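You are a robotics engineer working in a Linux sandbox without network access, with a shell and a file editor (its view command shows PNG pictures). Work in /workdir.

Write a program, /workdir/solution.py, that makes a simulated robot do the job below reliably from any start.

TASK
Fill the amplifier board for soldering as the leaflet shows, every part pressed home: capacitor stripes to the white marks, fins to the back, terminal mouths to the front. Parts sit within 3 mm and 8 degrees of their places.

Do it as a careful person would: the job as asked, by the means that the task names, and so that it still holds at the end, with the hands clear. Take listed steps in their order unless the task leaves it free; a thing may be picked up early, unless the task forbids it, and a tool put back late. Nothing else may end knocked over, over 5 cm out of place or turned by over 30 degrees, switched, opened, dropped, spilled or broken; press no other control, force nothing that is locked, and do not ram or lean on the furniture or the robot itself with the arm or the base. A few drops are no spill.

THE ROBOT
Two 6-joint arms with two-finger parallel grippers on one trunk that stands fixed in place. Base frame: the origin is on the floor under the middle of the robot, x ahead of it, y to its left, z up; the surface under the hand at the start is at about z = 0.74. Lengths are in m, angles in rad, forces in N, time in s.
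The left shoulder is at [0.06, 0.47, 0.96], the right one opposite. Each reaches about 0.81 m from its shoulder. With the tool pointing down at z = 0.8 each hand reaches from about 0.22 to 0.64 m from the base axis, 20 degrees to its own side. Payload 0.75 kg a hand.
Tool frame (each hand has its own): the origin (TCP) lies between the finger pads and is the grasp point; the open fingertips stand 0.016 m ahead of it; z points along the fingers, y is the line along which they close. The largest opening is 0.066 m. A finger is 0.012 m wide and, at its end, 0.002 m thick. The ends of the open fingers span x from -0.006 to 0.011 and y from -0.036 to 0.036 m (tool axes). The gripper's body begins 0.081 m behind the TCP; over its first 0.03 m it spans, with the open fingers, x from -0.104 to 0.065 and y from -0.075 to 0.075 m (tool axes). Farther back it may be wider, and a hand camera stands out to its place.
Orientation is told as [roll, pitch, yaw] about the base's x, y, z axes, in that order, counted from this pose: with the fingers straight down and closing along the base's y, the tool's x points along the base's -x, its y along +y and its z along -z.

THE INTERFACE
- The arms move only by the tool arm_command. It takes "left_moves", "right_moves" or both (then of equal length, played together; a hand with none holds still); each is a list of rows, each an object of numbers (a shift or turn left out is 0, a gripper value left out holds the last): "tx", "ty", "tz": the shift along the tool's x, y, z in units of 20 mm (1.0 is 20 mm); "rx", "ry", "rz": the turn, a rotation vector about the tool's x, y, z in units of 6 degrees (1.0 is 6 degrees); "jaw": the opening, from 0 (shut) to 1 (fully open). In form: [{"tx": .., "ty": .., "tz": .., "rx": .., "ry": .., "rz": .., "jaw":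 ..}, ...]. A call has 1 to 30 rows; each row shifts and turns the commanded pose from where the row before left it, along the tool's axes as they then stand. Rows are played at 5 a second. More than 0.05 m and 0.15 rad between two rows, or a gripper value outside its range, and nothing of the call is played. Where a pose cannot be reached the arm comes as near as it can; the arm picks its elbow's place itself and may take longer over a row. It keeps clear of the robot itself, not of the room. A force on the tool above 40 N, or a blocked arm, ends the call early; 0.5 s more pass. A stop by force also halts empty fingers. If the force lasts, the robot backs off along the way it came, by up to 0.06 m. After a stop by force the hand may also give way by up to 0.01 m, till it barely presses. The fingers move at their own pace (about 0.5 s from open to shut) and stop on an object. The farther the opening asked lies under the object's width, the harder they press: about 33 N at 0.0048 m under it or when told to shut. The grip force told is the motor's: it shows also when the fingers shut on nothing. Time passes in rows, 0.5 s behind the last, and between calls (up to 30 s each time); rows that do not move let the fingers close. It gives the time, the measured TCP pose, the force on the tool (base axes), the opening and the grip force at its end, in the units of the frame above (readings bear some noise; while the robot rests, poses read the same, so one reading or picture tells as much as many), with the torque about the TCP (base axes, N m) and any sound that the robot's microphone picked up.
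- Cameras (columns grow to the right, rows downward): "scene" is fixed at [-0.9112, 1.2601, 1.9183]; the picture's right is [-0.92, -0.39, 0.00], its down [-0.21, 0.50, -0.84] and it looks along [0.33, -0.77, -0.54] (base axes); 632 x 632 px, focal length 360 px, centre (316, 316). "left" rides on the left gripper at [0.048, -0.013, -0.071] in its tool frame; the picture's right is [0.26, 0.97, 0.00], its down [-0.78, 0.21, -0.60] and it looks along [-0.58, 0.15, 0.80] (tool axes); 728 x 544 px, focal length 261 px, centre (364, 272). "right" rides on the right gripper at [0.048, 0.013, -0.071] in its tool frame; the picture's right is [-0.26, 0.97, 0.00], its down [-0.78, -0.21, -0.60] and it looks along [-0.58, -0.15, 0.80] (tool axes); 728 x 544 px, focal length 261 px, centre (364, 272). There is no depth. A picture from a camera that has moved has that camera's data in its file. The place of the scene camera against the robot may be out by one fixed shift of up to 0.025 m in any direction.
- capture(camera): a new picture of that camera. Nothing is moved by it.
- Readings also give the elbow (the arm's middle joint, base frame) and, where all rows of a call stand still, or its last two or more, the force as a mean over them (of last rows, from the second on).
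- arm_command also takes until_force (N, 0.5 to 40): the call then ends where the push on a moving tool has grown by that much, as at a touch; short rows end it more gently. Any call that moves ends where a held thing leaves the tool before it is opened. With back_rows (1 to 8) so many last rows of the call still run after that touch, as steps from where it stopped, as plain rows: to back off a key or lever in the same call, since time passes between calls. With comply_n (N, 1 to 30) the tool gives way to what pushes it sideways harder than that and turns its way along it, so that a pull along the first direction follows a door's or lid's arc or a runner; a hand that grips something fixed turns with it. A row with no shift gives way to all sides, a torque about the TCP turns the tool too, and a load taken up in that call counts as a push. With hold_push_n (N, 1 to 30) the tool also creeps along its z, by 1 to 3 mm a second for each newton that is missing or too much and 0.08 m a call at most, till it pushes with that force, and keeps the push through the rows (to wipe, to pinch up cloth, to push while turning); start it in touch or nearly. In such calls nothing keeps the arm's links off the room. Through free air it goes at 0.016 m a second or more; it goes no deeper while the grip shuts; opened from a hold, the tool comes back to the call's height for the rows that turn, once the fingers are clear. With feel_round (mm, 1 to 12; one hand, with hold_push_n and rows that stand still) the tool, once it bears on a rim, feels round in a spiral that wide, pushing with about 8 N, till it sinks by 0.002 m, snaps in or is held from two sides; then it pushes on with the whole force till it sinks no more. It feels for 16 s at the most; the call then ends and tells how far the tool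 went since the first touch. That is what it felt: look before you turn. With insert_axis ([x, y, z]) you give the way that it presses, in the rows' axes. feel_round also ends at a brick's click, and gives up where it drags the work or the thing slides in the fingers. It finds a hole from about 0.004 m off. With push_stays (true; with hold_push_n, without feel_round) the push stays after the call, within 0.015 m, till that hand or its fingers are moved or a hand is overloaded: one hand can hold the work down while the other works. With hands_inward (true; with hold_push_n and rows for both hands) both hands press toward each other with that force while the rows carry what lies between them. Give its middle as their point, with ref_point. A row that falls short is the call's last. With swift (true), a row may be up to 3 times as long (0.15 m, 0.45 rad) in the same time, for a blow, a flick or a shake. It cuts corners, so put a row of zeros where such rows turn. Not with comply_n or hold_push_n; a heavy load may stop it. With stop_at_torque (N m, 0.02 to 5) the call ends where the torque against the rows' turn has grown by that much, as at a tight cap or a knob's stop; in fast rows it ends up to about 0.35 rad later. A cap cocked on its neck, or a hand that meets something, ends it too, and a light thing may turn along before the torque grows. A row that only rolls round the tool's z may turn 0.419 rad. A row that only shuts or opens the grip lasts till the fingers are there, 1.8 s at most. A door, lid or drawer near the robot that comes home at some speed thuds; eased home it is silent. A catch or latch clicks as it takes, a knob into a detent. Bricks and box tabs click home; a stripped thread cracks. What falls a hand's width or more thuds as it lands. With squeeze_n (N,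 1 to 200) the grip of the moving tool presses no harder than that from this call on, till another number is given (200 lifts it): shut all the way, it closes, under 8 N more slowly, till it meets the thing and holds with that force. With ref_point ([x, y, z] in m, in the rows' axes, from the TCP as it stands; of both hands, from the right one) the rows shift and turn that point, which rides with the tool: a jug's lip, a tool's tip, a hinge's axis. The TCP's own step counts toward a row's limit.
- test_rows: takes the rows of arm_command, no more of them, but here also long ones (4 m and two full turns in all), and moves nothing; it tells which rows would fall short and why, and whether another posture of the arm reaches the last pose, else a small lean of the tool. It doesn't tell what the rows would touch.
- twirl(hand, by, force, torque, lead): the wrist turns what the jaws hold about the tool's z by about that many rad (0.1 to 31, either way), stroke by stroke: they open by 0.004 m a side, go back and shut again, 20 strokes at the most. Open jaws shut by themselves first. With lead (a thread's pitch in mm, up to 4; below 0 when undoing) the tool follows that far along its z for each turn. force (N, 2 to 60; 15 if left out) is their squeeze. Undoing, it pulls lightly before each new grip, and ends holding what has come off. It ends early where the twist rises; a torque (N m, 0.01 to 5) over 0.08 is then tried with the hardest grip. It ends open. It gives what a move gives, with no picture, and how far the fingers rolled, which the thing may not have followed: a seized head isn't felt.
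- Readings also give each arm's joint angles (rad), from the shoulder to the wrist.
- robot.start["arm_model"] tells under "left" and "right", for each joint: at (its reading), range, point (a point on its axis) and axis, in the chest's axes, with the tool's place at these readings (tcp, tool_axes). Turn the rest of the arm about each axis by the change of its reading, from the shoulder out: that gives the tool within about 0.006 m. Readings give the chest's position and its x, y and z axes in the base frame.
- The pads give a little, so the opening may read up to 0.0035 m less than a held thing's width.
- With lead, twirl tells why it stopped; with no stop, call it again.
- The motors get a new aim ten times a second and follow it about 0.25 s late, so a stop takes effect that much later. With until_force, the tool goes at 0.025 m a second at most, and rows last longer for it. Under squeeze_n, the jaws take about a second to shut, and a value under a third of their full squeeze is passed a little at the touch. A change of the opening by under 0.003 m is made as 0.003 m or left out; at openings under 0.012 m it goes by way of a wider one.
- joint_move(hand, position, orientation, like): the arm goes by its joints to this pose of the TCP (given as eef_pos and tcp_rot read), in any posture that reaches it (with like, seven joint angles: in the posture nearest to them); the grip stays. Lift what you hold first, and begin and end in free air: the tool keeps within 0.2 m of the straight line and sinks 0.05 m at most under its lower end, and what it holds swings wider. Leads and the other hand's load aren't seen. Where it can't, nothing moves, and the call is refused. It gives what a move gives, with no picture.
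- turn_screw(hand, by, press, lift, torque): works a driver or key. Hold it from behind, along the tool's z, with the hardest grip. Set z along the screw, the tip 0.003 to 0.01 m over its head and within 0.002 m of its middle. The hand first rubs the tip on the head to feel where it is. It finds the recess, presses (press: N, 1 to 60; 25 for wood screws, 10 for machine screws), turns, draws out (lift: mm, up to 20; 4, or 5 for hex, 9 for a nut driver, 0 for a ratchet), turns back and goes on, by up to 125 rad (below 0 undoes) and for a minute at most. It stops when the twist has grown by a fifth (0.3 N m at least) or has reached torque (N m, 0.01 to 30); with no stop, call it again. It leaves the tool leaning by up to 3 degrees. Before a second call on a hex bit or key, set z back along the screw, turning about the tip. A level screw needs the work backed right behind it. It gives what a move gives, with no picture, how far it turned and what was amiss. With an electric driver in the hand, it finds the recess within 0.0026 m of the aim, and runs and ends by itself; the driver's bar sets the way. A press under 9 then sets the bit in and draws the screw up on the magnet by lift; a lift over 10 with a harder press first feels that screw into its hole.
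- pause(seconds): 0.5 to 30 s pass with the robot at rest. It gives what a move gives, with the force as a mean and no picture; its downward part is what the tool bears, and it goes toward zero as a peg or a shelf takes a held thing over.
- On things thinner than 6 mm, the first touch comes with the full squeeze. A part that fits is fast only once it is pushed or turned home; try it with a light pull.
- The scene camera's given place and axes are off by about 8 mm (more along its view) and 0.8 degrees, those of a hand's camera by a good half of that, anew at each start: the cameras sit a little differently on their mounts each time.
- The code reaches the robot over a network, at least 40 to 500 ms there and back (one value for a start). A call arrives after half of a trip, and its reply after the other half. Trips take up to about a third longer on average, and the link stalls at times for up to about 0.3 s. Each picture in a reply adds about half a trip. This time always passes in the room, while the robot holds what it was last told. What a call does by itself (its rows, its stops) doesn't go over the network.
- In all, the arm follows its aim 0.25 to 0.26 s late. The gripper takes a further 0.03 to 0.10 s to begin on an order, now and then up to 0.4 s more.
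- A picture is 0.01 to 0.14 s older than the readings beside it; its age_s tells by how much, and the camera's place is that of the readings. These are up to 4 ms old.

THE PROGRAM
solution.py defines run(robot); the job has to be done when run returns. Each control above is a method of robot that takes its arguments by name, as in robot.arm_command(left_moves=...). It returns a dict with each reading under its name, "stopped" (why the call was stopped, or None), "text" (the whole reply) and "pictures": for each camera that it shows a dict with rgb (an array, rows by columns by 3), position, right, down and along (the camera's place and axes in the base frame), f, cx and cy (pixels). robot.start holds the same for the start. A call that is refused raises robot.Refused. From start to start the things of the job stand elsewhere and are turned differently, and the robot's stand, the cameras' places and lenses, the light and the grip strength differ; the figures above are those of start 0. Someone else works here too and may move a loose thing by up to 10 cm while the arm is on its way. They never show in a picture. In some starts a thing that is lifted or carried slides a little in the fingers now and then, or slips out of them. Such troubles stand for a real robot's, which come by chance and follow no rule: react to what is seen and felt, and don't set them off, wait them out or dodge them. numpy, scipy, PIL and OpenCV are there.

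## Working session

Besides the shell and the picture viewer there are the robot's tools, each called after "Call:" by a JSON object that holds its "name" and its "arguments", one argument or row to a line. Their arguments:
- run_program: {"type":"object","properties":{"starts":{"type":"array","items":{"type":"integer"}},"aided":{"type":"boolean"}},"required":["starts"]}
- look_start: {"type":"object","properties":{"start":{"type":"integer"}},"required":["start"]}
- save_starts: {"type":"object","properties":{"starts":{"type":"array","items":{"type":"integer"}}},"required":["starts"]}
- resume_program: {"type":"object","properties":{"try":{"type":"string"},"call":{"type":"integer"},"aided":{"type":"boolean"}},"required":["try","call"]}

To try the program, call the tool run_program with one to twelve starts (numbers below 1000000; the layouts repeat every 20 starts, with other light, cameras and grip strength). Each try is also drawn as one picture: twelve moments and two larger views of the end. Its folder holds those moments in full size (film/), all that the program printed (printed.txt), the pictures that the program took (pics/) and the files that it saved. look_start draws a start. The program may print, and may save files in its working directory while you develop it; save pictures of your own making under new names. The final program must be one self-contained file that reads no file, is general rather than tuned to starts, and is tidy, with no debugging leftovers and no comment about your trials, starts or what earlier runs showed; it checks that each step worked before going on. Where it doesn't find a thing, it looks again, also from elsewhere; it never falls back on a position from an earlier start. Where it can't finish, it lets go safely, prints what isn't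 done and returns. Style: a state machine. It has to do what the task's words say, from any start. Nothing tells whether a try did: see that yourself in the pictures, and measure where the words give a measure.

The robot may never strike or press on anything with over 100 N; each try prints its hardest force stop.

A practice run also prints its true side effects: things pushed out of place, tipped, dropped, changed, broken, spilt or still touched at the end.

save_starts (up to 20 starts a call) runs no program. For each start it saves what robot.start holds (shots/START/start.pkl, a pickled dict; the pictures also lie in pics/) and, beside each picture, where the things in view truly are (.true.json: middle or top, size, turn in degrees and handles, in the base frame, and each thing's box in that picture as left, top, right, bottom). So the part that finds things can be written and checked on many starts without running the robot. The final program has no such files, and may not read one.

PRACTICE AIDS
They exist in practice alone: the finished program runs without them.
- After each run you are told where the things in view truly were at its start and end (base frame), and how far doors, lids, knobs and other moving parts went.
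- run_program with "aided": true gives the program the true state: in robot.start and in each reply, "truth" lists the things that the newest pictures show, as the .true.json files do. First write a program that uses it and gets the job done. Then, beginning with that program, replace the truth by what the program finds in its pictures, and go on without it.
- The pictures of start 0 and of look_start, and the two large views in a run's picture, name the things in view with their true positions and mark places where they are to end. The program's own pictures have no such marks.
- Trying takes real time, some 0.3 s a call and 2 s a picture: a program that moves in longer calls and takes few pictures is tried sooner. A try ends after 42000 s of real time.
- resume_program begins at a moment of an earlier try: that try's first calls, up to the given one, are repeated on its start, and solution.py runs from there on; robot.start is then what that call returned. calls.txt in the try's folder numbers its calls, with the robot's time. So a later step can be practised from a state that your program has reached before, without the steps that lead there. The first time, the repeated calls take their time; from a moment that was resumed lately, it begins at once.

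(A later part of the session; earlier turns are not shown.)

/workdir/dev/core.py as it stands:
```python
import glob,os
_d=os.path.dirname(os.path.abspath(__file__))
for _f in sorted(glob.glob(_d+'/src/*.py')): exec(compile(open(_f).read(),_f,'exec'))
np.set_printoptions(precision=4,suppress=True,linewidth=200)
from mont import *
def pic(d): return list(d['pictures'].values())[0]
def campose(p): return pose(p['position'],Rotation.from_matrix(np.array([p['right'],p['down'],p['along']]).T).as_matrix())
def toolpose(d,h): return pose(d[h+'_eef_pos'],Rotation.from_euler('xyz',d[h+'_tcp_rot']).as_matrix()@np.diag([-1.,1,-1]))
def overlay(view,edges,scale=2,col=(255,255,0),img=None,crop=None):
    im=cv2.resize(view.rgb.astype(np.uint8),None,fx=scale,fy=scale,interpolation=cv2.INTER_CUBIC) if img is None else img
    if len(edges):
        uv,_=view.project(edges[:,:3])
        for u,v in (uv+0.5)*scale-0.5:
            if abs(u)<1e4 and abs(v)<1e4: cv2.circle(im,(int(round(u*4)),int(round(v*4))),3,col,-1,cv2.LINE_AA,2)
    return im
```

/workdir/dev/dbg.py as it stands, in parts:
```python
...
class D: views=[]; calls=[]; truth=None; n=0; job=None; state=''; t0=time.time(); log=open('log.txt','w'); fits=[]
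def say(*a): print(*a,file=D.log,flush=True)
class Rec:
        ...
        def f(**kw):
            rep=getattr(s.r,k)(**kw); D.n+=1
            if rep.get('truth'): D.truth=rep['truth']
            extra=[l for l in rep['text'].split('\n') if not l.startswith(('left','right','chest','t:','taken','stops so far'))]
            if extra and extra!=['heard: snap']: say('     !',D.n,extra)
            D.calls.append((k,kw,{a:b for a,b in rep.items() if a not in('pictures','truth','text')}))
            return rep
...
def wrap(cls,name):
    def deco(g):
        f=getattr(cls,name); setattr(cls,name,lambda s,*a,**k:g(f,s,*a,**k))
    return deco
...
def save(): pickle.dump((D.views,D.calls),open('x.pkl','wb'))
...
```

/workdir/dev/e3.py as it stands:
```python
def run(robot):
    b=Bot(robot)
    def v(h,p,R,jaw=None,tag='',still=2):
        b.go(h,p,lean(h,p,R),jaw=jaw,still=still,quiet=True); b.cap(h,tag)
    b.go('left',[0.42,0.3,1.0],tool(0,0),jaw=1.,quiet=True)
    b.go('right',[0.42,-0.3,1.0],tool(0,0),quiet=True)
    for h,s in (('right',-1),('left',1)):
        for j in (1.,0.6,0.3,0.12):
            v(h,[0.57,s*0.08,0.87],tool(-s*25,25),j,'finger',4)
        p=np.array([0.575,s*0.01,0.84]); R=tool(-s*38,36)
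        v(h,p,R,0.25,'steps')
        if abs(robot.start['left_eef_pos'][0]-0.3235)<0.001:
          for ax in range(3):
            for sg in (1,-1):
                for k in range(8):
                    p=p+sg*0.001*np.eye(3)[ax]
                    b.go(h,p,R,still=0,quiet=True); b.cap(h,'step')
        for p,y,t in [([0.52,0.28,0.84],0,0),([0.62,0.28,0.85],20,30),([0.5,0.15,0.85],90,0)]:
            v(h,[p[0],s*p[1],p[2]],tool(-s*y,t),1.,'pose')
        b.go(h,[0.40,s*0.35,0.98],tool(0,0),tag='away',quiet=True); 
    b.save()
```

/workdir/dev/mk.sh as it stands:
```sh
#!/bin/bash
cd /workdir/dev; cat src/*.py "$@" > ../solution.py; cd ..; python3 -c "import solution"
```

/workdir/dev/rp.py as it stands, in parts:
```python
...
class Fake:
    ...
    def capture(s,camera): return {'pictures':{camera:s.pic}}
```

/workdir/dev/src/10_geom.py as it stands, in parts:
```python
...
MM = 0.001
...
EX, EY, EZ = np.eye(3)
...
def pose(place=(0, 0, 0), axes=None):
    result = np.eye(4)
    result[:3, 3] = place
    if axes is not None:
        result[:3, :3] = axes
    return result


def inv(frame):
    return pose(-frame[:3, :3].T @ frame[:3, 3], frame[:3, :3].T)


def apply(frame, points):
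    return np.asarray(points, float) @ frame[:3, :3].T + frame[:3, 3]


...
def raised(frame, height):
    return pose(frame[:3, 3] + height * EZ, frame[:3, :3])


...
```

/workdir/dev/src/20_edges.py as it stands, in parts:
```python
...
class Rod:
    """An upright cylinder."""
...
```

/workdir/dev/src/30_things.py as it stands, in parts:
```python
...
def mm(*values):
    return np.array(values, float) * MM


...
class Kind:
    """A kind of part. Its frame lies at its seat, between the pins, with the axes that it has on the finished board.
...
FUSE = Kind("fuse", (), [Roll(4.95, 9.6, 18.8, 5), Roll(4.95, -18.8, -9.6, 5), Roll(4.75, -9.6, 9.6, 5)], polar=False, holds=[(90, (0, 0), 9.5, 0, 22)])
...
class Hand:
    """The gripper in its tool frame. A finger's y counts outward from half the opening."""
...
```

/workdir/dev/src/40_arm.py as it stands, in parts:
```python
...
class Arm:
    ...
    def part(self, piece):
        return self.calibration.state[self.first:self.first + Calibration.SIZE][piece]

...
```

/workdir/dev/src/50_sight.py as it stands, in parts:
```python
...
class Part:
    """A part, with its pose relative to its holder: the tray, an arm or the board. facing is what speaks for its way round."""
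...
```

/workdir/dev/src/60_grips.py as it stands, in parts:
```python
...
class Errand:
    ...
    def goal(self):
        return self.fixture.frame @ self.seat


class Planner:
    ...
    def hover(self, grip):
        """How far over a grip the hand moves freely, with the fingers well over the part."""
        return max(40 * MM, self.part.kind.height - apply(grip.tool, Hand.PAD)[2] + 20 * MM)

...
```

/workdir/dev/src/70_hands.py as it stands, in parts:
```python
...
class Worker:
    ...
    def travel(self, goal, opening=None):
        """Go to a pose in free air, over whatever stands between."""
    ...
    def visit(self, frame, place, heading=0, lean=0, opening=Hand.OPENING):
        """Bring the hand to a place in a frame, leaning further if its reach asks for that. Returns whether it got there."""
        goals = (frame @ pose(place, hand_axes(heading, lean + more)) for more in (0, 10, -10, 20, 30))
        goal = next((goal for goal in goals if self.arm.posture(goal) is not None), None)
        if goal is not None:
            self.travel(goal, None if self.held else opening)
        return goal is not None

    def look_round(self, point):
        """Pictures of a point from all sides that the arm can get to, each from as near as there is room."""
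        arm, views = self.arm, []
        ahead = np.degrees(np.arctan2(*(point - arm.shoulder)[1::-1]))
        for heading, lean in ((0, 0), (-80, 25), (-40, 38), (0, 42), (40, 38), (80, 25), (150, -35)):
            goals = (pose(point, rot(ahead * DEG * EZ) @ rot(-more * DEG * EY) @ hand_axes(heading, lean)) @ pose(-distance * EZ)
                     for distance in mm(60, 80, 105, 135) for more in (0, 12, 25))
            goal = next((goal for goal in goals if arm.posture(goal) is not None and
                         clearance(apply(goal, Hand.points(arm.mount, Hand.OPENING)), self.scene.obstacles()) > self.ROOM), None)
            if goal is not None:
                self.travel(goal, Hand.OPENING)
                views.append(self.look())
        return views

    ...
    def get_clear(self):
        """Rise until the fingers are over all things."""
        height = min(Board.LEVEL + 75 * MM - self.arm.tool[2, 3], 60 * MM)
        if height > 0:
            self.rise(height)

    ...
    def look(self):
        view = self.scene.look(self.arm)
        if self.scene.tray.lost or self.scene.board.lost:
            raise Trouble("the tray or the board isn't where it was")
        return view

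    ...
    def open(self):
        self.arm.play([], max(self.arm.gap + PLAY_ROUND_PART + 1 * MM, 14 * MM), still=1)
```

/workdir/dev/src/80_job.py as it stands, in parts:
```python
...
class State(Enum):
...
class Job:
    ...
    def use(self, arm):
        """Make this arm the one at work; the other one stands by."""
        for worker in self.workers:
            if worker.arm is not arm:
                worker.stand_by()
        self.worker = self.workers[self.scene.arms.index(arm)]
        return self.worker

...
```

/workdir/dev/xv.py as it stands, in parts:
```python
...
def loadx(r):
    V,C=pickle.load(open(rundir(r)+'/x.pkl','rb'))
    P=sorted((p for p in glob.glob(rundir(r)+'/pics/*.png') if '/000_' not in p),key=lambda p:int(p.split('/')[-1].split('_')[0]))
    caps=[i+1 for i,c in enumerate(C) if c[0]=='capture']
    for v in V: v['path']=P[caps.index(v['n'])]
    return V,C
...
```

```bash
cd /workdir/dev; cat src/80_job*; cat off.py; cat ed.py; cat lg2.py
```

```text
# ---------------------------------------------------------------- the job

class State(Enum):
    SURVEY = auto()         # find the tray and the board, and learn how the arms truly move
    STOCK = auto()          # find the parts
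    CHOOSE = auto()         # plan the next carry
    EXAMINE = auto()        # make sure which way round a part stands
    APPROACH = auto()       # look at the part from close by
    GRASP = auto()
    CARRY = auto()
    SET_DOWN = auto()       # on the tray, for a new grip
    INSERT = auto()         # set the pins into their holes
    PRESS = auto()
    RELEASE = auto()
    PUSH = auto()           # with the fingertips, where the grip couldn't press the part home
    RECOVER = auto()
    LAY_DOWN = auto()       # let go of a part that no seat takes
    INSPECT = auto()
    FINISH = auto()
    DONE = auto()


class Job:
    """The state machine. Each state is the method of its name and returns the next state."""
    TRIES = 8           # failures after which a place is left as it is
    PATIENCE = 25       # troubles without progress after which the job is given up
    GRIP_FORCES, PUSH_FORCES = (5, 10, 14, 18, 22, 26), (5, 10, 15, 19, 23, 26, 29, 32)

    def __init__(self, robot):
        self.scene = Scene(robot)
        self.workers = [Worker(self.scene, arm) for arm in self.scene.arms]
        self.places = [Place(*place) for step in LEAFLET for place in step]
        self.place, self.worker, self.errand = self.places[0], self.workers[0], None
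        self.searches = self.inspections = self.troubles = 0

    def run(self):
        state = State.SURVEY
        while state is not State.DONE:
            try:
                state = getattr(self, state.name.lower())()
            except (Trouble, self.scene.robot.Refused, np.linalg.LinAlgError) as trouble:
                print(f"{state.name.lower()}: {trouble}")
                state = self.after_trouble(state)
        left = [place.kind.name for place in self.places if not place.home]
        print(f"Not pressed home: {', '.join(left)}." if left else "All parts are pressed home.")

    def after_trouble(self, state):
        self.troubles += 1
        self.place.failures += state is not State.INSPECT
        if state is State.FINISH:
            return State.DONE
        if self.troubles < self.PATIENCE and state is not State.SURVEY:
            return State.RECOVER
        return State.LAY_DOWN if self.worker.held and state is not State.LAY_DOWN else State.FINISH

    def use(self, arm):
        """Make this arm the one at work; the other one stands by."""
        for worker in self.workers:
            if worker.arm is not arm:
                worker.stand_by()
        self.worker = self.workers[self.scene.arms.index(arm)]
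        return self.worker

    def loose_parts(self, kind):
        seated = [place.part for place in self.places]
        return [part for part in self.scene.parts if part.kind is kind and part not in seated]

    def open_places(self):
        return [place for place in self.places if not place.home and place.failures < self.TRIES]

    def forget(self, part):
        """A part isn't where it was thought to be."""
        self.scene.parts.remove(part)
        for place in self.places:
            if place.part is part:
                place.part, place.home = None, False

    # finding things

    def survey(self):
        scene = self.scene
        for arm in scene.arms:
            worker, side = self.use(arm), arm.side
            worker.find_fixtures()
            for x, y, z, heading, lean, opening in ((-15, 200, 150, 0, 10, 66), (-45, 100, 120, -25, 20, 40), (-5, 0, 120, -40, 42, 20),
                                                    (-85, 30, 120, -50, 20, 66), (-45, 140, 120, -90, 0, 66), (-15, 280, 120, 60, 0, 40)):
                if worker.visit(scene.tray.frame, mm(x, side * y, z), side * heading, lean, opening * MM):
                    scene.look(arm, fingers=True)
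        scene.calibration.settle()
        return State.STOCK

    def stock(self):
        scene = self.scene
        x, y, heading = ((0, 0, 0), (-20, 35, 15), (15, -30, -20))[self.searches % 3]
        self.searches += 1
        found = []
        for arm in sorted(scene.arms, key=lambda arm: arm is not self.worker.arm):
            worker, side, views = self.use(arm), arm.side, []
            for row, along in ((-100, 315), (-40, 315), (20, 315), (20, 245), (-40, 245), (-100, 245), (-120, 60)):
                if worker.visit(scene.tray.frame, mm(row + x, side * (along + y), 103), side * heading):
                    views.append(worker.look())
            found += scene.find_parts(views, side)
        scene.take_stock(found)
        return State.CHOOSE

    def look_closely(self, part, doubt=STANDING):
        """Look at a part from the front until it is seen and its way round is sure. Returns whether it is seen."""
        worker = self.use(min(self.scene.arms, key=lambda arm: np.linalg.norm(arm.shoulder - part.where[:3, 3])))
        seen = False
        for x, y, heading in ((-15, 0, 0), (-40, 20, -20), (-5, -20, 25)):
            if worker.visit(pose(part.where[:3, 3]), mm(x, y * worker.arm.side, 75), heading * worker.arm.side, 20):
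                seen |= worker.spot(part, doubt)
            if seen and part.facing >= SURE:
                break
        return seen

    def examine(self):
        part = self.errand.part
        if not self.look_closely(part):
            self.forget(part)
            raise Trouble(f"the {part.kind.name} isn't where it was")
        if part.facing < SURE:
            raise Trouble(f"it isn't clear which way round the {part.kind.name} stands")
        return State.CHOOSE

    # one part's way

    def choose(self):
        if not self.open_places():
            return State.INSPECT
        place = self.place = self.open_places()[0]
        if place.part:
            return State.PUSH
        parts = self.loose_parts(place.kind)
        places = [other for other in self.open_places() if other.kind is place.kind and other.part is None]
        self.errand = next_errand(self.scene, places, parts) if parts else None
        if self.errand is None:
            place.failures += 2
            return State.STOCK
        return State.APPROACH if self.errand.part.facing >= SURE else State.EXAMINE

    def approach(self):
        part, grip, worker = self.errand.part, self.errand.grip, self.use(self.errand.arm)
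        worker.travel(raised(part.where @ grip.tool, self.hover()), self.planner().widest_opening(worker.arm, grip))
        if not worker.spot(part) and not self.look_closely(part):
            self.forget(part)
            raise Trouble(f"the {part.kind.name} isn't where it was")
        step = difference(raised(part.where @ grip.tool, self.hover()), worker.arm.tool)
        if np.linalg.norm(step[:3]) > 20 * MM or np.linalg.norm(step[3:]) > 10 * DEG or part.facing < SURE:
            self.place.failures += 1
            return State.CHOOSE
        return State.GRASP

    def planner(self):
        return Planner(self.scene, self.errand.part)

    def hover(self):
        return self.planner().hover(self.errand.grip)

    def grasp(self):
        part, grip, worker, arm = self.errand.part, self.errand.grip, self.worker, self.errand.arm
        part.failed_grips.append(grip)      # until it has worked
        goal, top = part.where @ grip.tool, part.kind.height - apply(grip.tool, Hand.PAD)[2]
        worker.trim(raised(goal, top + 19 * MM), Hand.PAD, 1.5 * MM, 4 * MM)
        if top > 8 * MM:
            worker.go(raised(goal, top - 4 * MM), 6 * MM)
            if worker.miss(goal, Hand.PAD)[2] > top + 2 * MM:
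                raise Trouble(f"a finger stands on the {part.kind.name}")
        worker.go(goal, 6 * MM)
        miss = worker.trim(goal, Hand.PAD, 1.0 * MM, 1.5 * MM)
        if np.hypot(*miss[:2]) > 2.5 * MM or miss[2] > 3 * MM:
            raise Trouble(f"the fingers don't get down to the {part.kind.name}")
        arm.play([], 0, still=1)
        if not -5 * MM < arm.gap - grip.width < 2 * MM or arm.gap < 2 * MM:
            raise Trouble(f"the fingers don't hold the {part.kind.name} as planned")
        worker.gap_at_grasp = max(arm.gap, grip.width - 1.4 * MM)
        part.give(arm, part.where)
        part.relative[1, 3] -= apply(part.relative, apply(grip.tool, Hand.PAD))[1]      # the fingers have centred it
        if part is self.place.part:
            return State.PRESS
        worker.doubt_hold(0.8 * MM, 2 * DEG)
        worker.rise(12 * MM, 4 * MM)
        worker.rise(self.hover() - 12 * MM)
        self.check_grip()
        return State.CARRY

    def true_grip(self):
        return Grip(inv(self.errand.part.relative), self.errand.arm.gap + 1 * MM)

    def check_grip(self):
        """Look how the part is held. For the board it has to be seen, and held so that the hand has room there."""
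        errand = self.errand
        seen = self.worker.check_held()
        if errand.fixture is self.scene.board and not seen:
            raise Trouble(f"the {errand.part.kind.name} isn't seen between the fingers")
        goal = raised(self.landing(), -1.5 * MM) if errand.fixture is self.scene.board and errand.part.kind is FUSE else errand.goal
        if self.planner().room(errand.arm, self.true_grip(), goal) < (-0.5 if errand.fixture is self.scene.board else -3.5) * MM:
            raise Trouble(f"the {errand.part.kind.name} is held so that the hand has no room at its seat")

    def carry(self):
        errand = self.errand
        self.worker.travel(raised(errand.goal @ inv(errand.part.relative), self.hover()))
        self.check_grip()
        return State.INSERT if errand.fixture is self.scene.board else State.SET_DOWN

    def land(self, aim, leeway):
        """Look at the part just over its seat, twice where its hold is in doubt, and land it in the pose that aim() gives."""
        errand, worker = self.errand, self.worker
        for height in mm(12, 20, 12):
            worker.go(raised(aim() @ inv(errand.part.relative), errand.part.kind.depth + height), 8 * MM)
            self.check_grip()
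            if len(worker.views) > 1:
                break
        worker.land_held(aim(), leeway)

    def set_down(self):
        errand = self.errand
        rest = errand.seat.copy()
        rest[0, 3] = max(rest[0, 3], Tray.FRONT * MM)
        for low_enough in mm(2.5, 2.5, 3, 3.5, 4):
            self.land(lambda: errand.goal, mm(0.65, 3))
            if self.worker.sink(errand.fixture.frame @ rest) < low_enough:
                errand.part.give(errand.fixture, errand.fixture.frame @ rest)
                errand.part.set_downs += 1
                return State.RELEASE
            self.worker.doubt_hold(1.5 * MM, 3 * DEG)
        raise Trouble(f"the {errand.part.kind.name} doesn't go into its slot")

    def landing(self):
        """The pose that this try's landing aims at. A fuse comes down one end first, short of that clip's end stop."""
        errand, tool = self.errand, self.errand.arm.tool
        closing = unit(tool[:3, 1] * (1, 1, 0))
        if errand.part.kind is not FUSE:
            return pose(errand.part.kind.landings[errand.landings] @ (np.cross(closing, EZ), closing)) @ errand.goal
        slope = errand.part.where[2, 1]
        high = np.sign(slope if abs(slope) > 3 * DEG else errand.goal[:3, 1] @ tool[:3, 2])
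        tilted = pose(mm(0, -18.2 * high, 0), rot(high * np.clip(abs(slope), 6 * DEG, 9 * DEG) * EX)) @ pose(mm(0, 18.8 * high, 0))
        return pose(self.place.offset) @ errand.goal @ tilted

    def insert(self):
        errand = self.errand
        if errand.landings == len(errand.part.kind.landings):
            errand.part.facing = 0.0
            raise Trouble(f"the {errand.part.kind.name} doesn't go in")
        self.land(self.landing, errand.part.kind.leeway)
        return State.PRESS

    def slide_fuse(self):
        """Slide the fuse's low end against its stop. Returns the seat as it is felt, and the way toward that stop."""
        part, goal = self.errand.part, self.errand.goal
        way = -np.sign(part.where[2, 1]) * goal[:3, 1]
        self.worker.slide(way)
        middle = apply(part.where, 5 * MM * EZ)
        part.give(self.errand.arm, pose(middle - 5 * MM * EZ, goal[:3, :3]))       # it will swing level
        return pose(way * ((middle - goal[:3, 3]) @ way)) @ goal, way

    def press(self):
        """Press the part in between the fingers."""
        errand, worker, place, board = self.errand, self.worker, self.place, self.scene.board
        part, arm = errand.part, errand.arm
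        forces = [force for force in self.GRIP_FORCES if force <= errand.grip.firmness]
        arm.sounds = ""
        goal, way = self.slide_fuse() if part.kind is FUSE else (self.landing(), np.zeros(3))
        gave_way = worker.press(goal, forces, 1.2 * MM * way, arm.snapped)
        errand.landings += 1
        if not arm.snapped():
            part.give(arm, raised(part.where, max(1 * MM - (inv(errand.goal) @ part.where)[2, 3], 0)))     # the fingers may have slid down on it
            worker.doubt_hold(2 * MM, 4 * DEG)
            seen, relative = worker.check_held(), inv(board.frame) @ part.where
            if part.kind is FUSE and abs(relative[2, 1]) > 4.5 * DEG:      # one end lies on its stop
                place.offset -= 0.45 * MM * np.sign(relative[2, 1]) * part.where[:3, 1] * (1, 1, 0)
            elif gave_way and seen and place.height_of(relative) < 4.2 * MM:
                place.part = part
        if arm.snapped():
            self.note_home(part, errand.seat)
        elif place.part is part:
            place.failures += 1
            part.give(board, part.where)
        return State.RELEASE if place.part is part else State.INSERT

    def note_home(self, part, seat):
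        self.place.part, self.place.home, self.troubles = part, True, 0
        part.give(self.scene.board, self.scene.board.frame @ seat)

    def release(self):
        part, worker = self.errand.part, self.worker
        part.failed_grips.clear()
        worker.open()
        worker.rise(self.hover())
        self.check_standing(part, LEANING if self.place.part is part else STANDING)
        return State.CHOOSE

    def check_standing(self, part, doubt):
        """Look whether a part stands where it was left."""
        if not self.worker.spot(part, doubt) and not self.look_closely(part, doubt) and not self.place.home:
            self.forget(part)
            raise Trouble(f"the {part.kind.name} isn't seen where it was left")

    def push(self):
        """Push a part home that stands in its holes: by turns with the fingertips on its top and with a new grip."""
        place, part, board = self.place, self.place.part, self.scene.board
        seat, by_grip = place.seat_for(part.relative), place.pushes % 3 == (0 if part.kind is TRANSISTOR else 2)
        place.pushes += 1
        if by_grip and part.kind is FUSE:       # it has to be lifted off the end stop
            place.part = None
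            return State.CHOOSE
        goal, planner = board.frame @ seat, Planner(self.scene, part)
        options = planner.options(upright_grips(part.kind) if by_grip else pushes(part.kind), [goal], PRESS_SPARE)
        if not options:
            raise Trouble(f"the fingers can't get at the {part.kind.name}")
        _, arm, grip, _ = options[min(2 * (place.pushes - 1), len(options) - 1)]
        self.errand, worker = Errand(part, arm, grip, board, seat), self.use(arm)
        worker.travel(raised(goal @ grip.tool, self.hover()), planner.widest_opening(arm, grip) if by_grip else grip.opening)
        self.check_standing(part, LEANING)
        if by_grip:
            part.give(board, raised(goal, np.clip((inv(goal) @ part.where)[2, 3], 0, part.kind.depth)))        # the fingers will set it upright
            return State.GRASP
        arm.sounds = ""
        force = worker.push(goal @ grip.tool, self.PUSH_FORCES, (apply(part.where, part.kind.top) - apply(goal, part.kind.top)) * (1, 1, 0), arm.snapped)
        worker.rise(self.hover())
        if arm.snapped():
            self.note_home(part, seat)
        self.check_standing(part, LEANING)
        if not place.home and (force < 26 or place.height_of(part.relative) > 0.8 * MM):
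            raise Trouble(f"the {part.kind.name} isn't home")
        self.note_home(part, seat)
        return State.CHOOSE

    # when things go wrong

    def recover(self):
        """Get clear, find the tray and the board again if they are lost, and bring a held part back to the tray."""
        worker, scene = self.worker, self.scene
        worker.arm.play([], still=2)
        if worker.held and worker.arm.gap < 2 * MM:
            self.forget(worker.held)
        if worker.held and worker.held is self.place.part:      # pulling it out would tear the board from its holder
            worker.held.give(scene.board, worker.held.where)
        if not worker.held:
            worker.open()
        worker.get_clear()
        if scene.tray.lost or scene.board.lost:
            worker.find_fixtures()
        if not worker.held:
            return State.CHOOSE
        if self.place.failures > self.TRIES + 2:
            return State.LAY_DOWN
        errand = Planner(scene, worker.held).way_back(worker.arm, self.true_grip())
        self.errand = errand or self.errand
        return State.CARRY if errand else State.LAY_DOWN

    def lay_down(self):
        """Lower the held part onto a bare stretch of the tray and let go."""
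        worker, tray = self.worker, self.scene.tray.frame
        part, arm = worker.held, worker.arm
        if not worker.visit(tray, mm(-115, arm.side * 130, 90)):
            raise Trouble("there is no place to lay the part down")
        lowest = min(apply(part.where, part.kind.skin)[:, 2].min(), apply(arm.tool, Hand.TIP)[2])
        worker.rise(tray[2, 3] - lowest)
        self.forget(part)
        worker.open()
        worker.get_clear()
        return State.CHOOSE if self.troubles < self.PATIENCE else State.FINISH

    # the end

    def inspect(self):
        """Look the board over; what isn't seen home is taken up again."""
        scene, views = self.scene, []
        self.inspections += 1
        if self.inspections > 3:
            return State.FINISH
        for arm in sorted(scene.arms, key=lambda arm: arm is not self.worker.arm):
            worker = self.use(arm)
            for x, y, heading in ((-50, 120, 0), (10, 100, -20), (-40, 40, -20)):
                if worker.visit(scene.board.frame, mm(x, arm.side * y, 85), arm.side * heading, 20):
                    views.append(worker.look())
        for place in self.places:
            part = place.part
            if part and not (scene.spot(scene.nearest_views(views, part.where), part, LEANING) and place.height_of(part.relative) < 2.5 * MM):
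                part.give(scene.board, scene.board.frame @ place.seat_for(part.relative))
                if not self.look_closely(part, LEANING):
                    self.forget(part)
                elif place.height_of(part.relative) > 2.5 * MM:
                    place.home = False
        return State.CHOOSE if self.open_places() else State.FINISH

    def finish(self):
        for worker in self.workers:
            worker.stand_by()
        return State.DONE


def run(robot):
    Job(robot).run()
from xv import *
class Fx:
    def __init__(s,shape,frame): s.shape,s.frame,s.rough,s.lost=shape,frame,frame,False
WORLD=Fx(None,np.eye(4))
def scene_of(d):
    sc=Scene.__new__(Scene); sc.tray,sc.board=Fx(Tray,d['tray']),Fx(Board,d['board']); sc.parts=[]; sc.held=None
    for n,F,h in d['parts']:
        p=Part(KINDS[n],WORLD,F,SURE); sc.parts.append(p)
        if h: sc.held=p
    return sc
def view_of(d):
    v=mkview(d); mask=np.zeros(v.free.shape,np.uint8)
    for f in Hand.fingers(d['gap']): cv2.fillConvexPoly(mask,cv2.convexHull(np.clip(v.project(apply(d['tool'],f))[0],-3000,3000).astype(np.int32)),1)
    v.free=cv2.dilate(mask,np.ones((7,7),np.uint8))==0
    return v
def truth_of(d,kind,P):
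    k=kind.name.split()[-1]; T=[t for t in d['truth'] or [] if k in t['name'] and (k!='capacitor' or kind.name in t['name'])]
    return min(T,key=lambda t:np.linalg.norm(t['centre']-P)) if T else None
def tilt(F): return np.degrees(np.arccos(np.clip(F[2,2],-1,1)))
def sub(f,a,b):
    f='/workdir/dev/'+(f if '.' in f else [x for x in __import__('glob').glob('src/%s*'%f,root_dir='/workdir/dev')][0]); s=open(f).read(); assert s.count(a)==1,(f,a,s.count(a)); open(f,'w').write(s.replace(a,b))
def between(f,a,b,new):
    f='/workdir/dev/'+(f if '.' in f else [x for x in __import__('glob').glob('src/%s*'%f,root_dir='/workdir/dev')][0]); s=open(f).read(); assert s.count(a)==1,(f,a,s.count(a)); i=s.index(a); j=s.index(b,i) if b else len(s); open(f,'w').write(s[:i]+new+s[j:])
import re,sys,glob
# compact log: run, regex of errands
def lines(r):
    for l in open('/workdir/runs/%s/log.txt'%r):
        yield re.sub(r' \]',']',re.sub(r'\[ ','[',re.sub(' +',' ',l.rstrip())))
def short(l):
    m=re.match(r' (\w+) v(\d+) .*mv (\S+) fit (\S*) (\[.*?\]) (\[.*?\]) gap (\S+) ?(\(\[(\S+), (\S+)\], (\S+), (\S+), (\S+)\))?',l)
    if m:
        t='' if not m[8] else ' T %d,%d y%d t%s z%d'%(float(m[9])*1e3+.5,round(float(m[10])*1e3),float(m[11]),m[12],float(m[13])*1e3+.5)
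        return ' %s%s %s %s%s%s'%(m[1][:3],m[2],max(m[4].split('/')),m[5],m[6],t)
    return l[:150]
if __name__=='__main__':
    on=False; skip=sys.argv[3] if len(sys.argv)>3 else 'appro|grasp v|carry|RECOVER ->'
    for l in lines(sys.argv[1]):
        if re.match('[a-z]',l): on=re.search(sys.argv[2],l) is not None
        if on and not re.match(' ?(%s)'%skip,l): print(short(l))
```

```bash
cd /workdir/runs; grep -l "left the tool" */log.txt | head; for r in $(grep -l "left the tool" */log.txt); do echo $r; grep -B4 -A1 "left the tool" $r | cut -c1-170; done; df -h /workdir | tail -1; ls | wc -l; cat ../dev/xv.py
```

```text
021_start2/log.txt
022_start9/log.txt
024_start1/log.txt
024_start15/log.txt
021_start2/log.txt
   appro v123 0.62/0.78 mv 0.8 fit 0.60/0.29 [-0.1  0.1  0.1] [ 0.3 -0.3  1.2] gap 31.9 ([0.57, 0.353], -91.0, 0, 0.758)
  TROUBLE GRASP the fingers don't hold the transistor as planned call 718
transistor [ 41. -20.] [ -0.3 353.4] left hd -41 ln 45 h 29 -> board call 720 t 1816
   appro v124 0.60/0.78 mv 0.3 fit 0.61/0.27 [ 0.  -1.7  0.2] [-0.1  0.1  7. ] gap 33.5 ([0.57, 0.352], -84.0, 0, 0.758)
     ! 733 ['stopped in row 4 (left hand): the held thing left the tool; the commanded pose is now the measured one']
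  TROUBLE GRASP the arm was stopped call 733
022_start9/log.txt
     inse 5:0.6,0.0,4.0(8) 10:1.1,-0.5,1.1(14) 14:0.8,-0.4,-1.1(19)S
   relea v245 0.68/0.74 mv 0.4 fit 0.60/0.52 [-0.  -0.   0.6] [ 1.7  0.5 -1. ] gap 25.5 ([0.529, 0.019], -90.0, 2, 0.785)
transistor [ 41. -20.] [ 75.8 280. ] left hd -0 ln 3 h 9 -> [-156.2   40. ] call 1164 t 3337
   appro v246 0.00/0.70 mv 0.2 fit 0.47/0.20 [ 0.2 -0.2  0.2] [ 0.3  1.1 -0. ] gap 31.5 ([0.646, 0.28], -90.0, 0, 0.758)
     ! 1173 ['stopped in row 1 (left hand): the held thing left the tool; the commanded pose is now the measured one']
  TROUBLE GRASP the arm was stopped call 1173
024_start1/log.txt
   relea v34 0.50/0.88 mv 0.5 fit 0.68 [ 0.1 -0.3 -0.2] [ 0.5  0.  -0.5] gap 17.8 ([0.46, 0.045], 90.0, 11, 0.758)
fuse [-43.  113.2] [-104.9   44.7] left hd 90 ln 9 h 5 -> board call 112 t 434
   appro v35 0.70/0.83 mv 0.4 fit 0.63 [ 0.2 -0.2 -0. ] [-0.2  0.   0.2] gap 25.5 ([0.46, 0.045], 90.0, 11, 0.758)
   grasp v36 0.71/0.76 mv 2.9 fit 0.57/0.58 [ 0.2 -0.3 -0. ] [-0.1  1.  -0.6] gap 8.8 ([0.458, 0.047], 90.0, 13, 0.792)
     ! 122 ['stopped in row 5 (left hand): the held thing left the tool; the commanded pose is now the measured one']
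  TROUBLE CARRY the arm was stopped on its way call 122
024_start15/log.txt
   relea v141 0.89/0.85 mv 0.3 fit 0.68/0.22 [0.1 0.  0.3] [-0.8 -1.7  0.1] gap 31.9 ([0.617, -0.063], -90.0, 1, 0.785)
big capacitor [43. 66.] [ 75.4 349.8] left hd -0 ln -3 h 9 -> [  0. 230.] call 957 t 3065
   appro v142 0.80/0.79 mv 0.6 fit 0.66/0.60 [-0.3  0.1 -0.6] [0.1 0.5 0.2] gap 45.8 ([0.64, 0.35], 90.0, 0, 0.758)
   grasp v143 0.97/0.76 mv 0.3 fit 0.74/0.74 [ 0.1 -0.1  0.5] [-0.3  0.8  0. ] gap 28.4 ([0.637, 0.352], 90.0, 1, 0.793)
     ! 969 ['stopped in row 5 (left hand): the held thing left the tool; the commanded pose is now the measured one']
  TROUBLE CARRY the arm was stopped on its way call 969
/dev/vda        252G  6.9G   75G   9% /
69
from core import *
import sys,glob,pickle
KINDS={k.name:k for k in(FUSE,)+PINNED}
def rundir(r): return '/workdir/runs/'+r
def loadx(r):
    V,C=pickle.load(open(rundir(r)+'/x.pkl','rb'))
    P=sorted((p for p in glob.glob(rundir(r)+'/pics/*.png') if '/000_' not in p),key=lambda p:int(p.split('/')[-1].split('_')[0]))
    caps=[i+1 for i,c in enumerate(C) if c[0]=='capture']
    for v in V: v['path']=P[caps.index(v['n'])]
    return V,C
def rgb(d): return np.array(Image.open(d['path']).convert('RGB'))
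def mkview(d): return View(dict(rgb=rgb(d),f=d['f'],cx=364,cy=272),d['camera'])
def zoom(d,P=None,half=60,s=3.5,ov=True,g=0.7,board=False):
    v=mkview(d); P=apply(d['tool'],mm(0,0,15)) if P is None else P
    u,w=v.project(np.array(P))[0]; M=np.array([[-s,0,s*u+half*s],[0,-s,s*w+half*s]]); n=int(2*half*s)
    im=((cv2.warpAffine(rgb(d),M,(n,n),flags=cv2.INTER_CUBIC)/255)**g*255).astype(np.uint8)
    def dots(Q,c):
        for p in v.project(Q)[0]@M[:,:2].T+M[:,2]:
            if np.abs(p).max()<1e4: cv2.circle(im,(int(p[0]*4),int(p[1]*4)),4,c,-1,cv2.LINE_AA,2)
    if ov:
        for name,F,held in d['parts']:
            if np.linalg.norm(F[:3,3]-P)>0.07: continue
            k=KINDS[name]; dots(apply(F,k.outline(apply(inv(F),v.camera[:3,3]))[::3,:3]),(255,255,0))
            dots(apply(F,np.array([[0,y,-PIN_LENGTH] for y in k.pins]).reshape(-1,3)),(255,0,0))
    if board:
        for b in Board.solids[3:]: dots(apply(d['board'],b.edges(apply(inv(d['board']),v.camera[:3,3]))[:,:3]),(0,255,255))
    return im
if __name__=='__main__':
    V,_=loadx(sys.argv[1]); sel=eval(sys.argv[2]) if len(sys.argv)>2 else range(len(V)); kw=eval('dict(%s)'%(sys.argv[3] if len(sys.argv)>3 else ''))
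    cols=kw.pop('cols',4); mont([('%d %s'%(i,V[i]['tag']),zoom(V[i],**kw)) for i in sel],cols=cols,rot=False)
```

```bash
cd /workdir/dev; python3 - <<'E'
from xv import *
V,C=loadx('024_start15')
d=V[144]
for t in d['truth']:
    if 'big' in t['name'] or 'leaf' in t['name']: print(t)
print(len(d['truth']), sorted({t['name'] for t in V[3]['truth']}))
E
```

```text
{'name': 'big capacitor', 'centre': [0.64, 0.21, 0.782], 'size': [0.03, 0.03, 0.049], 'yaw': -90.0, 'tilt': 0, 'foot_top_z': [0.758, 0.807]}
{'name': 'big capacitor', 'centre': [0.673, 0.352, 0.774], 'size': [0.03, 0.03, 0.049], 'yaw': 96.0, 'tilt': 110, 'foot_top_z': [0.749, 0.799]}
{'name': 'amplifier board leaflet', 'centre': [0.838, 0.016, 0.873], 'size': [0.42, 0.193, 0.265], 'yaw': -90.0, 'tilt': 0, 'foot_top_z': [0.74, 1.005]}
14 ['bare amplifier board', 'big capacitor', 'blue job board', 'bridge rectifier', 'cartridge fuse', 'copper coil', 'finned transistor', 'medium capacitor', 'slim capacitor', 'speaker relay', 'terminal block']
```

```bash
cd /workdir/dev; cat > hook_data.py <<'E'
SEARCH_VIEWS=((-120,340,130,10,0),(-10,340,130,10,10),(60,260,130,-10,25),(-50,230,130,-20,0),(-150,190,130,0,0),(-140,70,130,-10,0),(-30,110,160,-20,10),(20,20,160,-30,25),(70,190,140,-75,15))
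D.rng=None; D.drops=[]
def same(kind,t): k=kind.name.split()[-1]; return k in t['name'] and (k!='capacitor' or kind.name in t['name'])
@wrap(Job,'carry')
def _(f,s):
    if D.rng is None: D.rng=np.random.default_rng(int(abs(s.scene.robot.start['left_eef_pos'][0]*1e4+s.scene.robot.start['right_eef_pos'][1]*1e7)))
    w=s.worker; arm=w.arm; part=w.held; sc=s.scene
    if len(D.drops)>=8 or D.rng.random()>(0.25 if part.kind is FUSE else 0.42): return f(s)
    play=arm.play
    def cut(aims,opening=None,still=0):
        k=int(min(len(aims)-1,D.rng.integers(0,8))) if D.rng.random()<.5 else int(D.rng.integers(0,len(aims)))
        if k: play(aims[:k])
        play(aims[k:k+2],arm.gap+8*MM,still=3); say('  DROP',part.kind.name,'row',k,'of',len(aims),'at',apply(arm.tool,Hand.PAD)*1e3)
        return True
    arm.play=cut
    try: w.travel(raised(s.errand.goal@inv(part.relative),s.hover()))
    finally: del arm.play
    lost=part.where; sc.parts.remove(part); w.get_clear()
    def find(T):
        known=[apply(p.where,p.kind.height/2*EZ) for p in sc.parts if p.kind is part.kind]+[d['P'] for d in D.drops if d['kind']==part.kind.name]
        T=[t for t in T or [] if same(part.kind,t) and (t['tilt']>25 or True) and all(np.linalg.norm((t['centre']-k)[:2])>0.012 for k in known)]
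        return min(T,key=lambda t:np.linalg.norm(t['centre']-lost[:3,3])) if T else None
    D.state='SEARCH'; v0=len(D.views); t=None; side=arm.side
    for a in (arm,)+tuple(b for b in sc.arms if b is not arm):
        w=s.use(a)
        for x,y,z,h,l in SEARCH_VIEWS:
            if w.visit(sc.tray.frame,mm(x,a.side*y,z),a.side*h,l): sc.look(a); t=find(D.truth) or t
        if t: break
    if not t: t=find(sc.robot.capture(camera='scene').get('truth'))
    say('  FELL',t,'views',v0,len(D.views))
    rec=dict(kind=part.kind.name,lost=lost,t=t,v0=v0,v1=len(D.views),P=np.array(t['centre']) if t else np.zeros(3))
    D.drops.append(rec)
    if t and t['centre'][2]>0.7:
        P=np.array(t['centre']); r=max(t['size'])/2*1e3; z0,z1=t['foot_top_z']
        blob=Kind('blob',(),[Rod(r,0,min((z1-z0)*1e3,50))]); sc.parts.append(Part(blob,sc.tray,pose((P[0],P[1],z0))))
        D.state='LOCATE'; w=s.use(min(sc.arms,key=lambda a:np.linalg.norm(a.shoulder-P)))
        try: w.look_round(P+D.rng.normal(0,0.003,3))
        except Trouble as e: say('  look_round',e)
        rec['t2']=find2=min([u for u in D.truth or [] if same(part.kind,u)],key=lambda u:np.linalg.norm(u['centre']-P),default=None)
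    rec['v2']=len(D.views); pickle.dump(D.drops,open('drops.pkl','wb')); save()
    s.place.failures=99
    return State.CHOOSE
@wrap(Job,'choose')
def _(f,s):
    return State.FINISH if len(D.drops)>=8 or D.n>1300 else f(s)
E
./mk.sh dbg.py hook_data.py && echo ok
```

```text
ok
```

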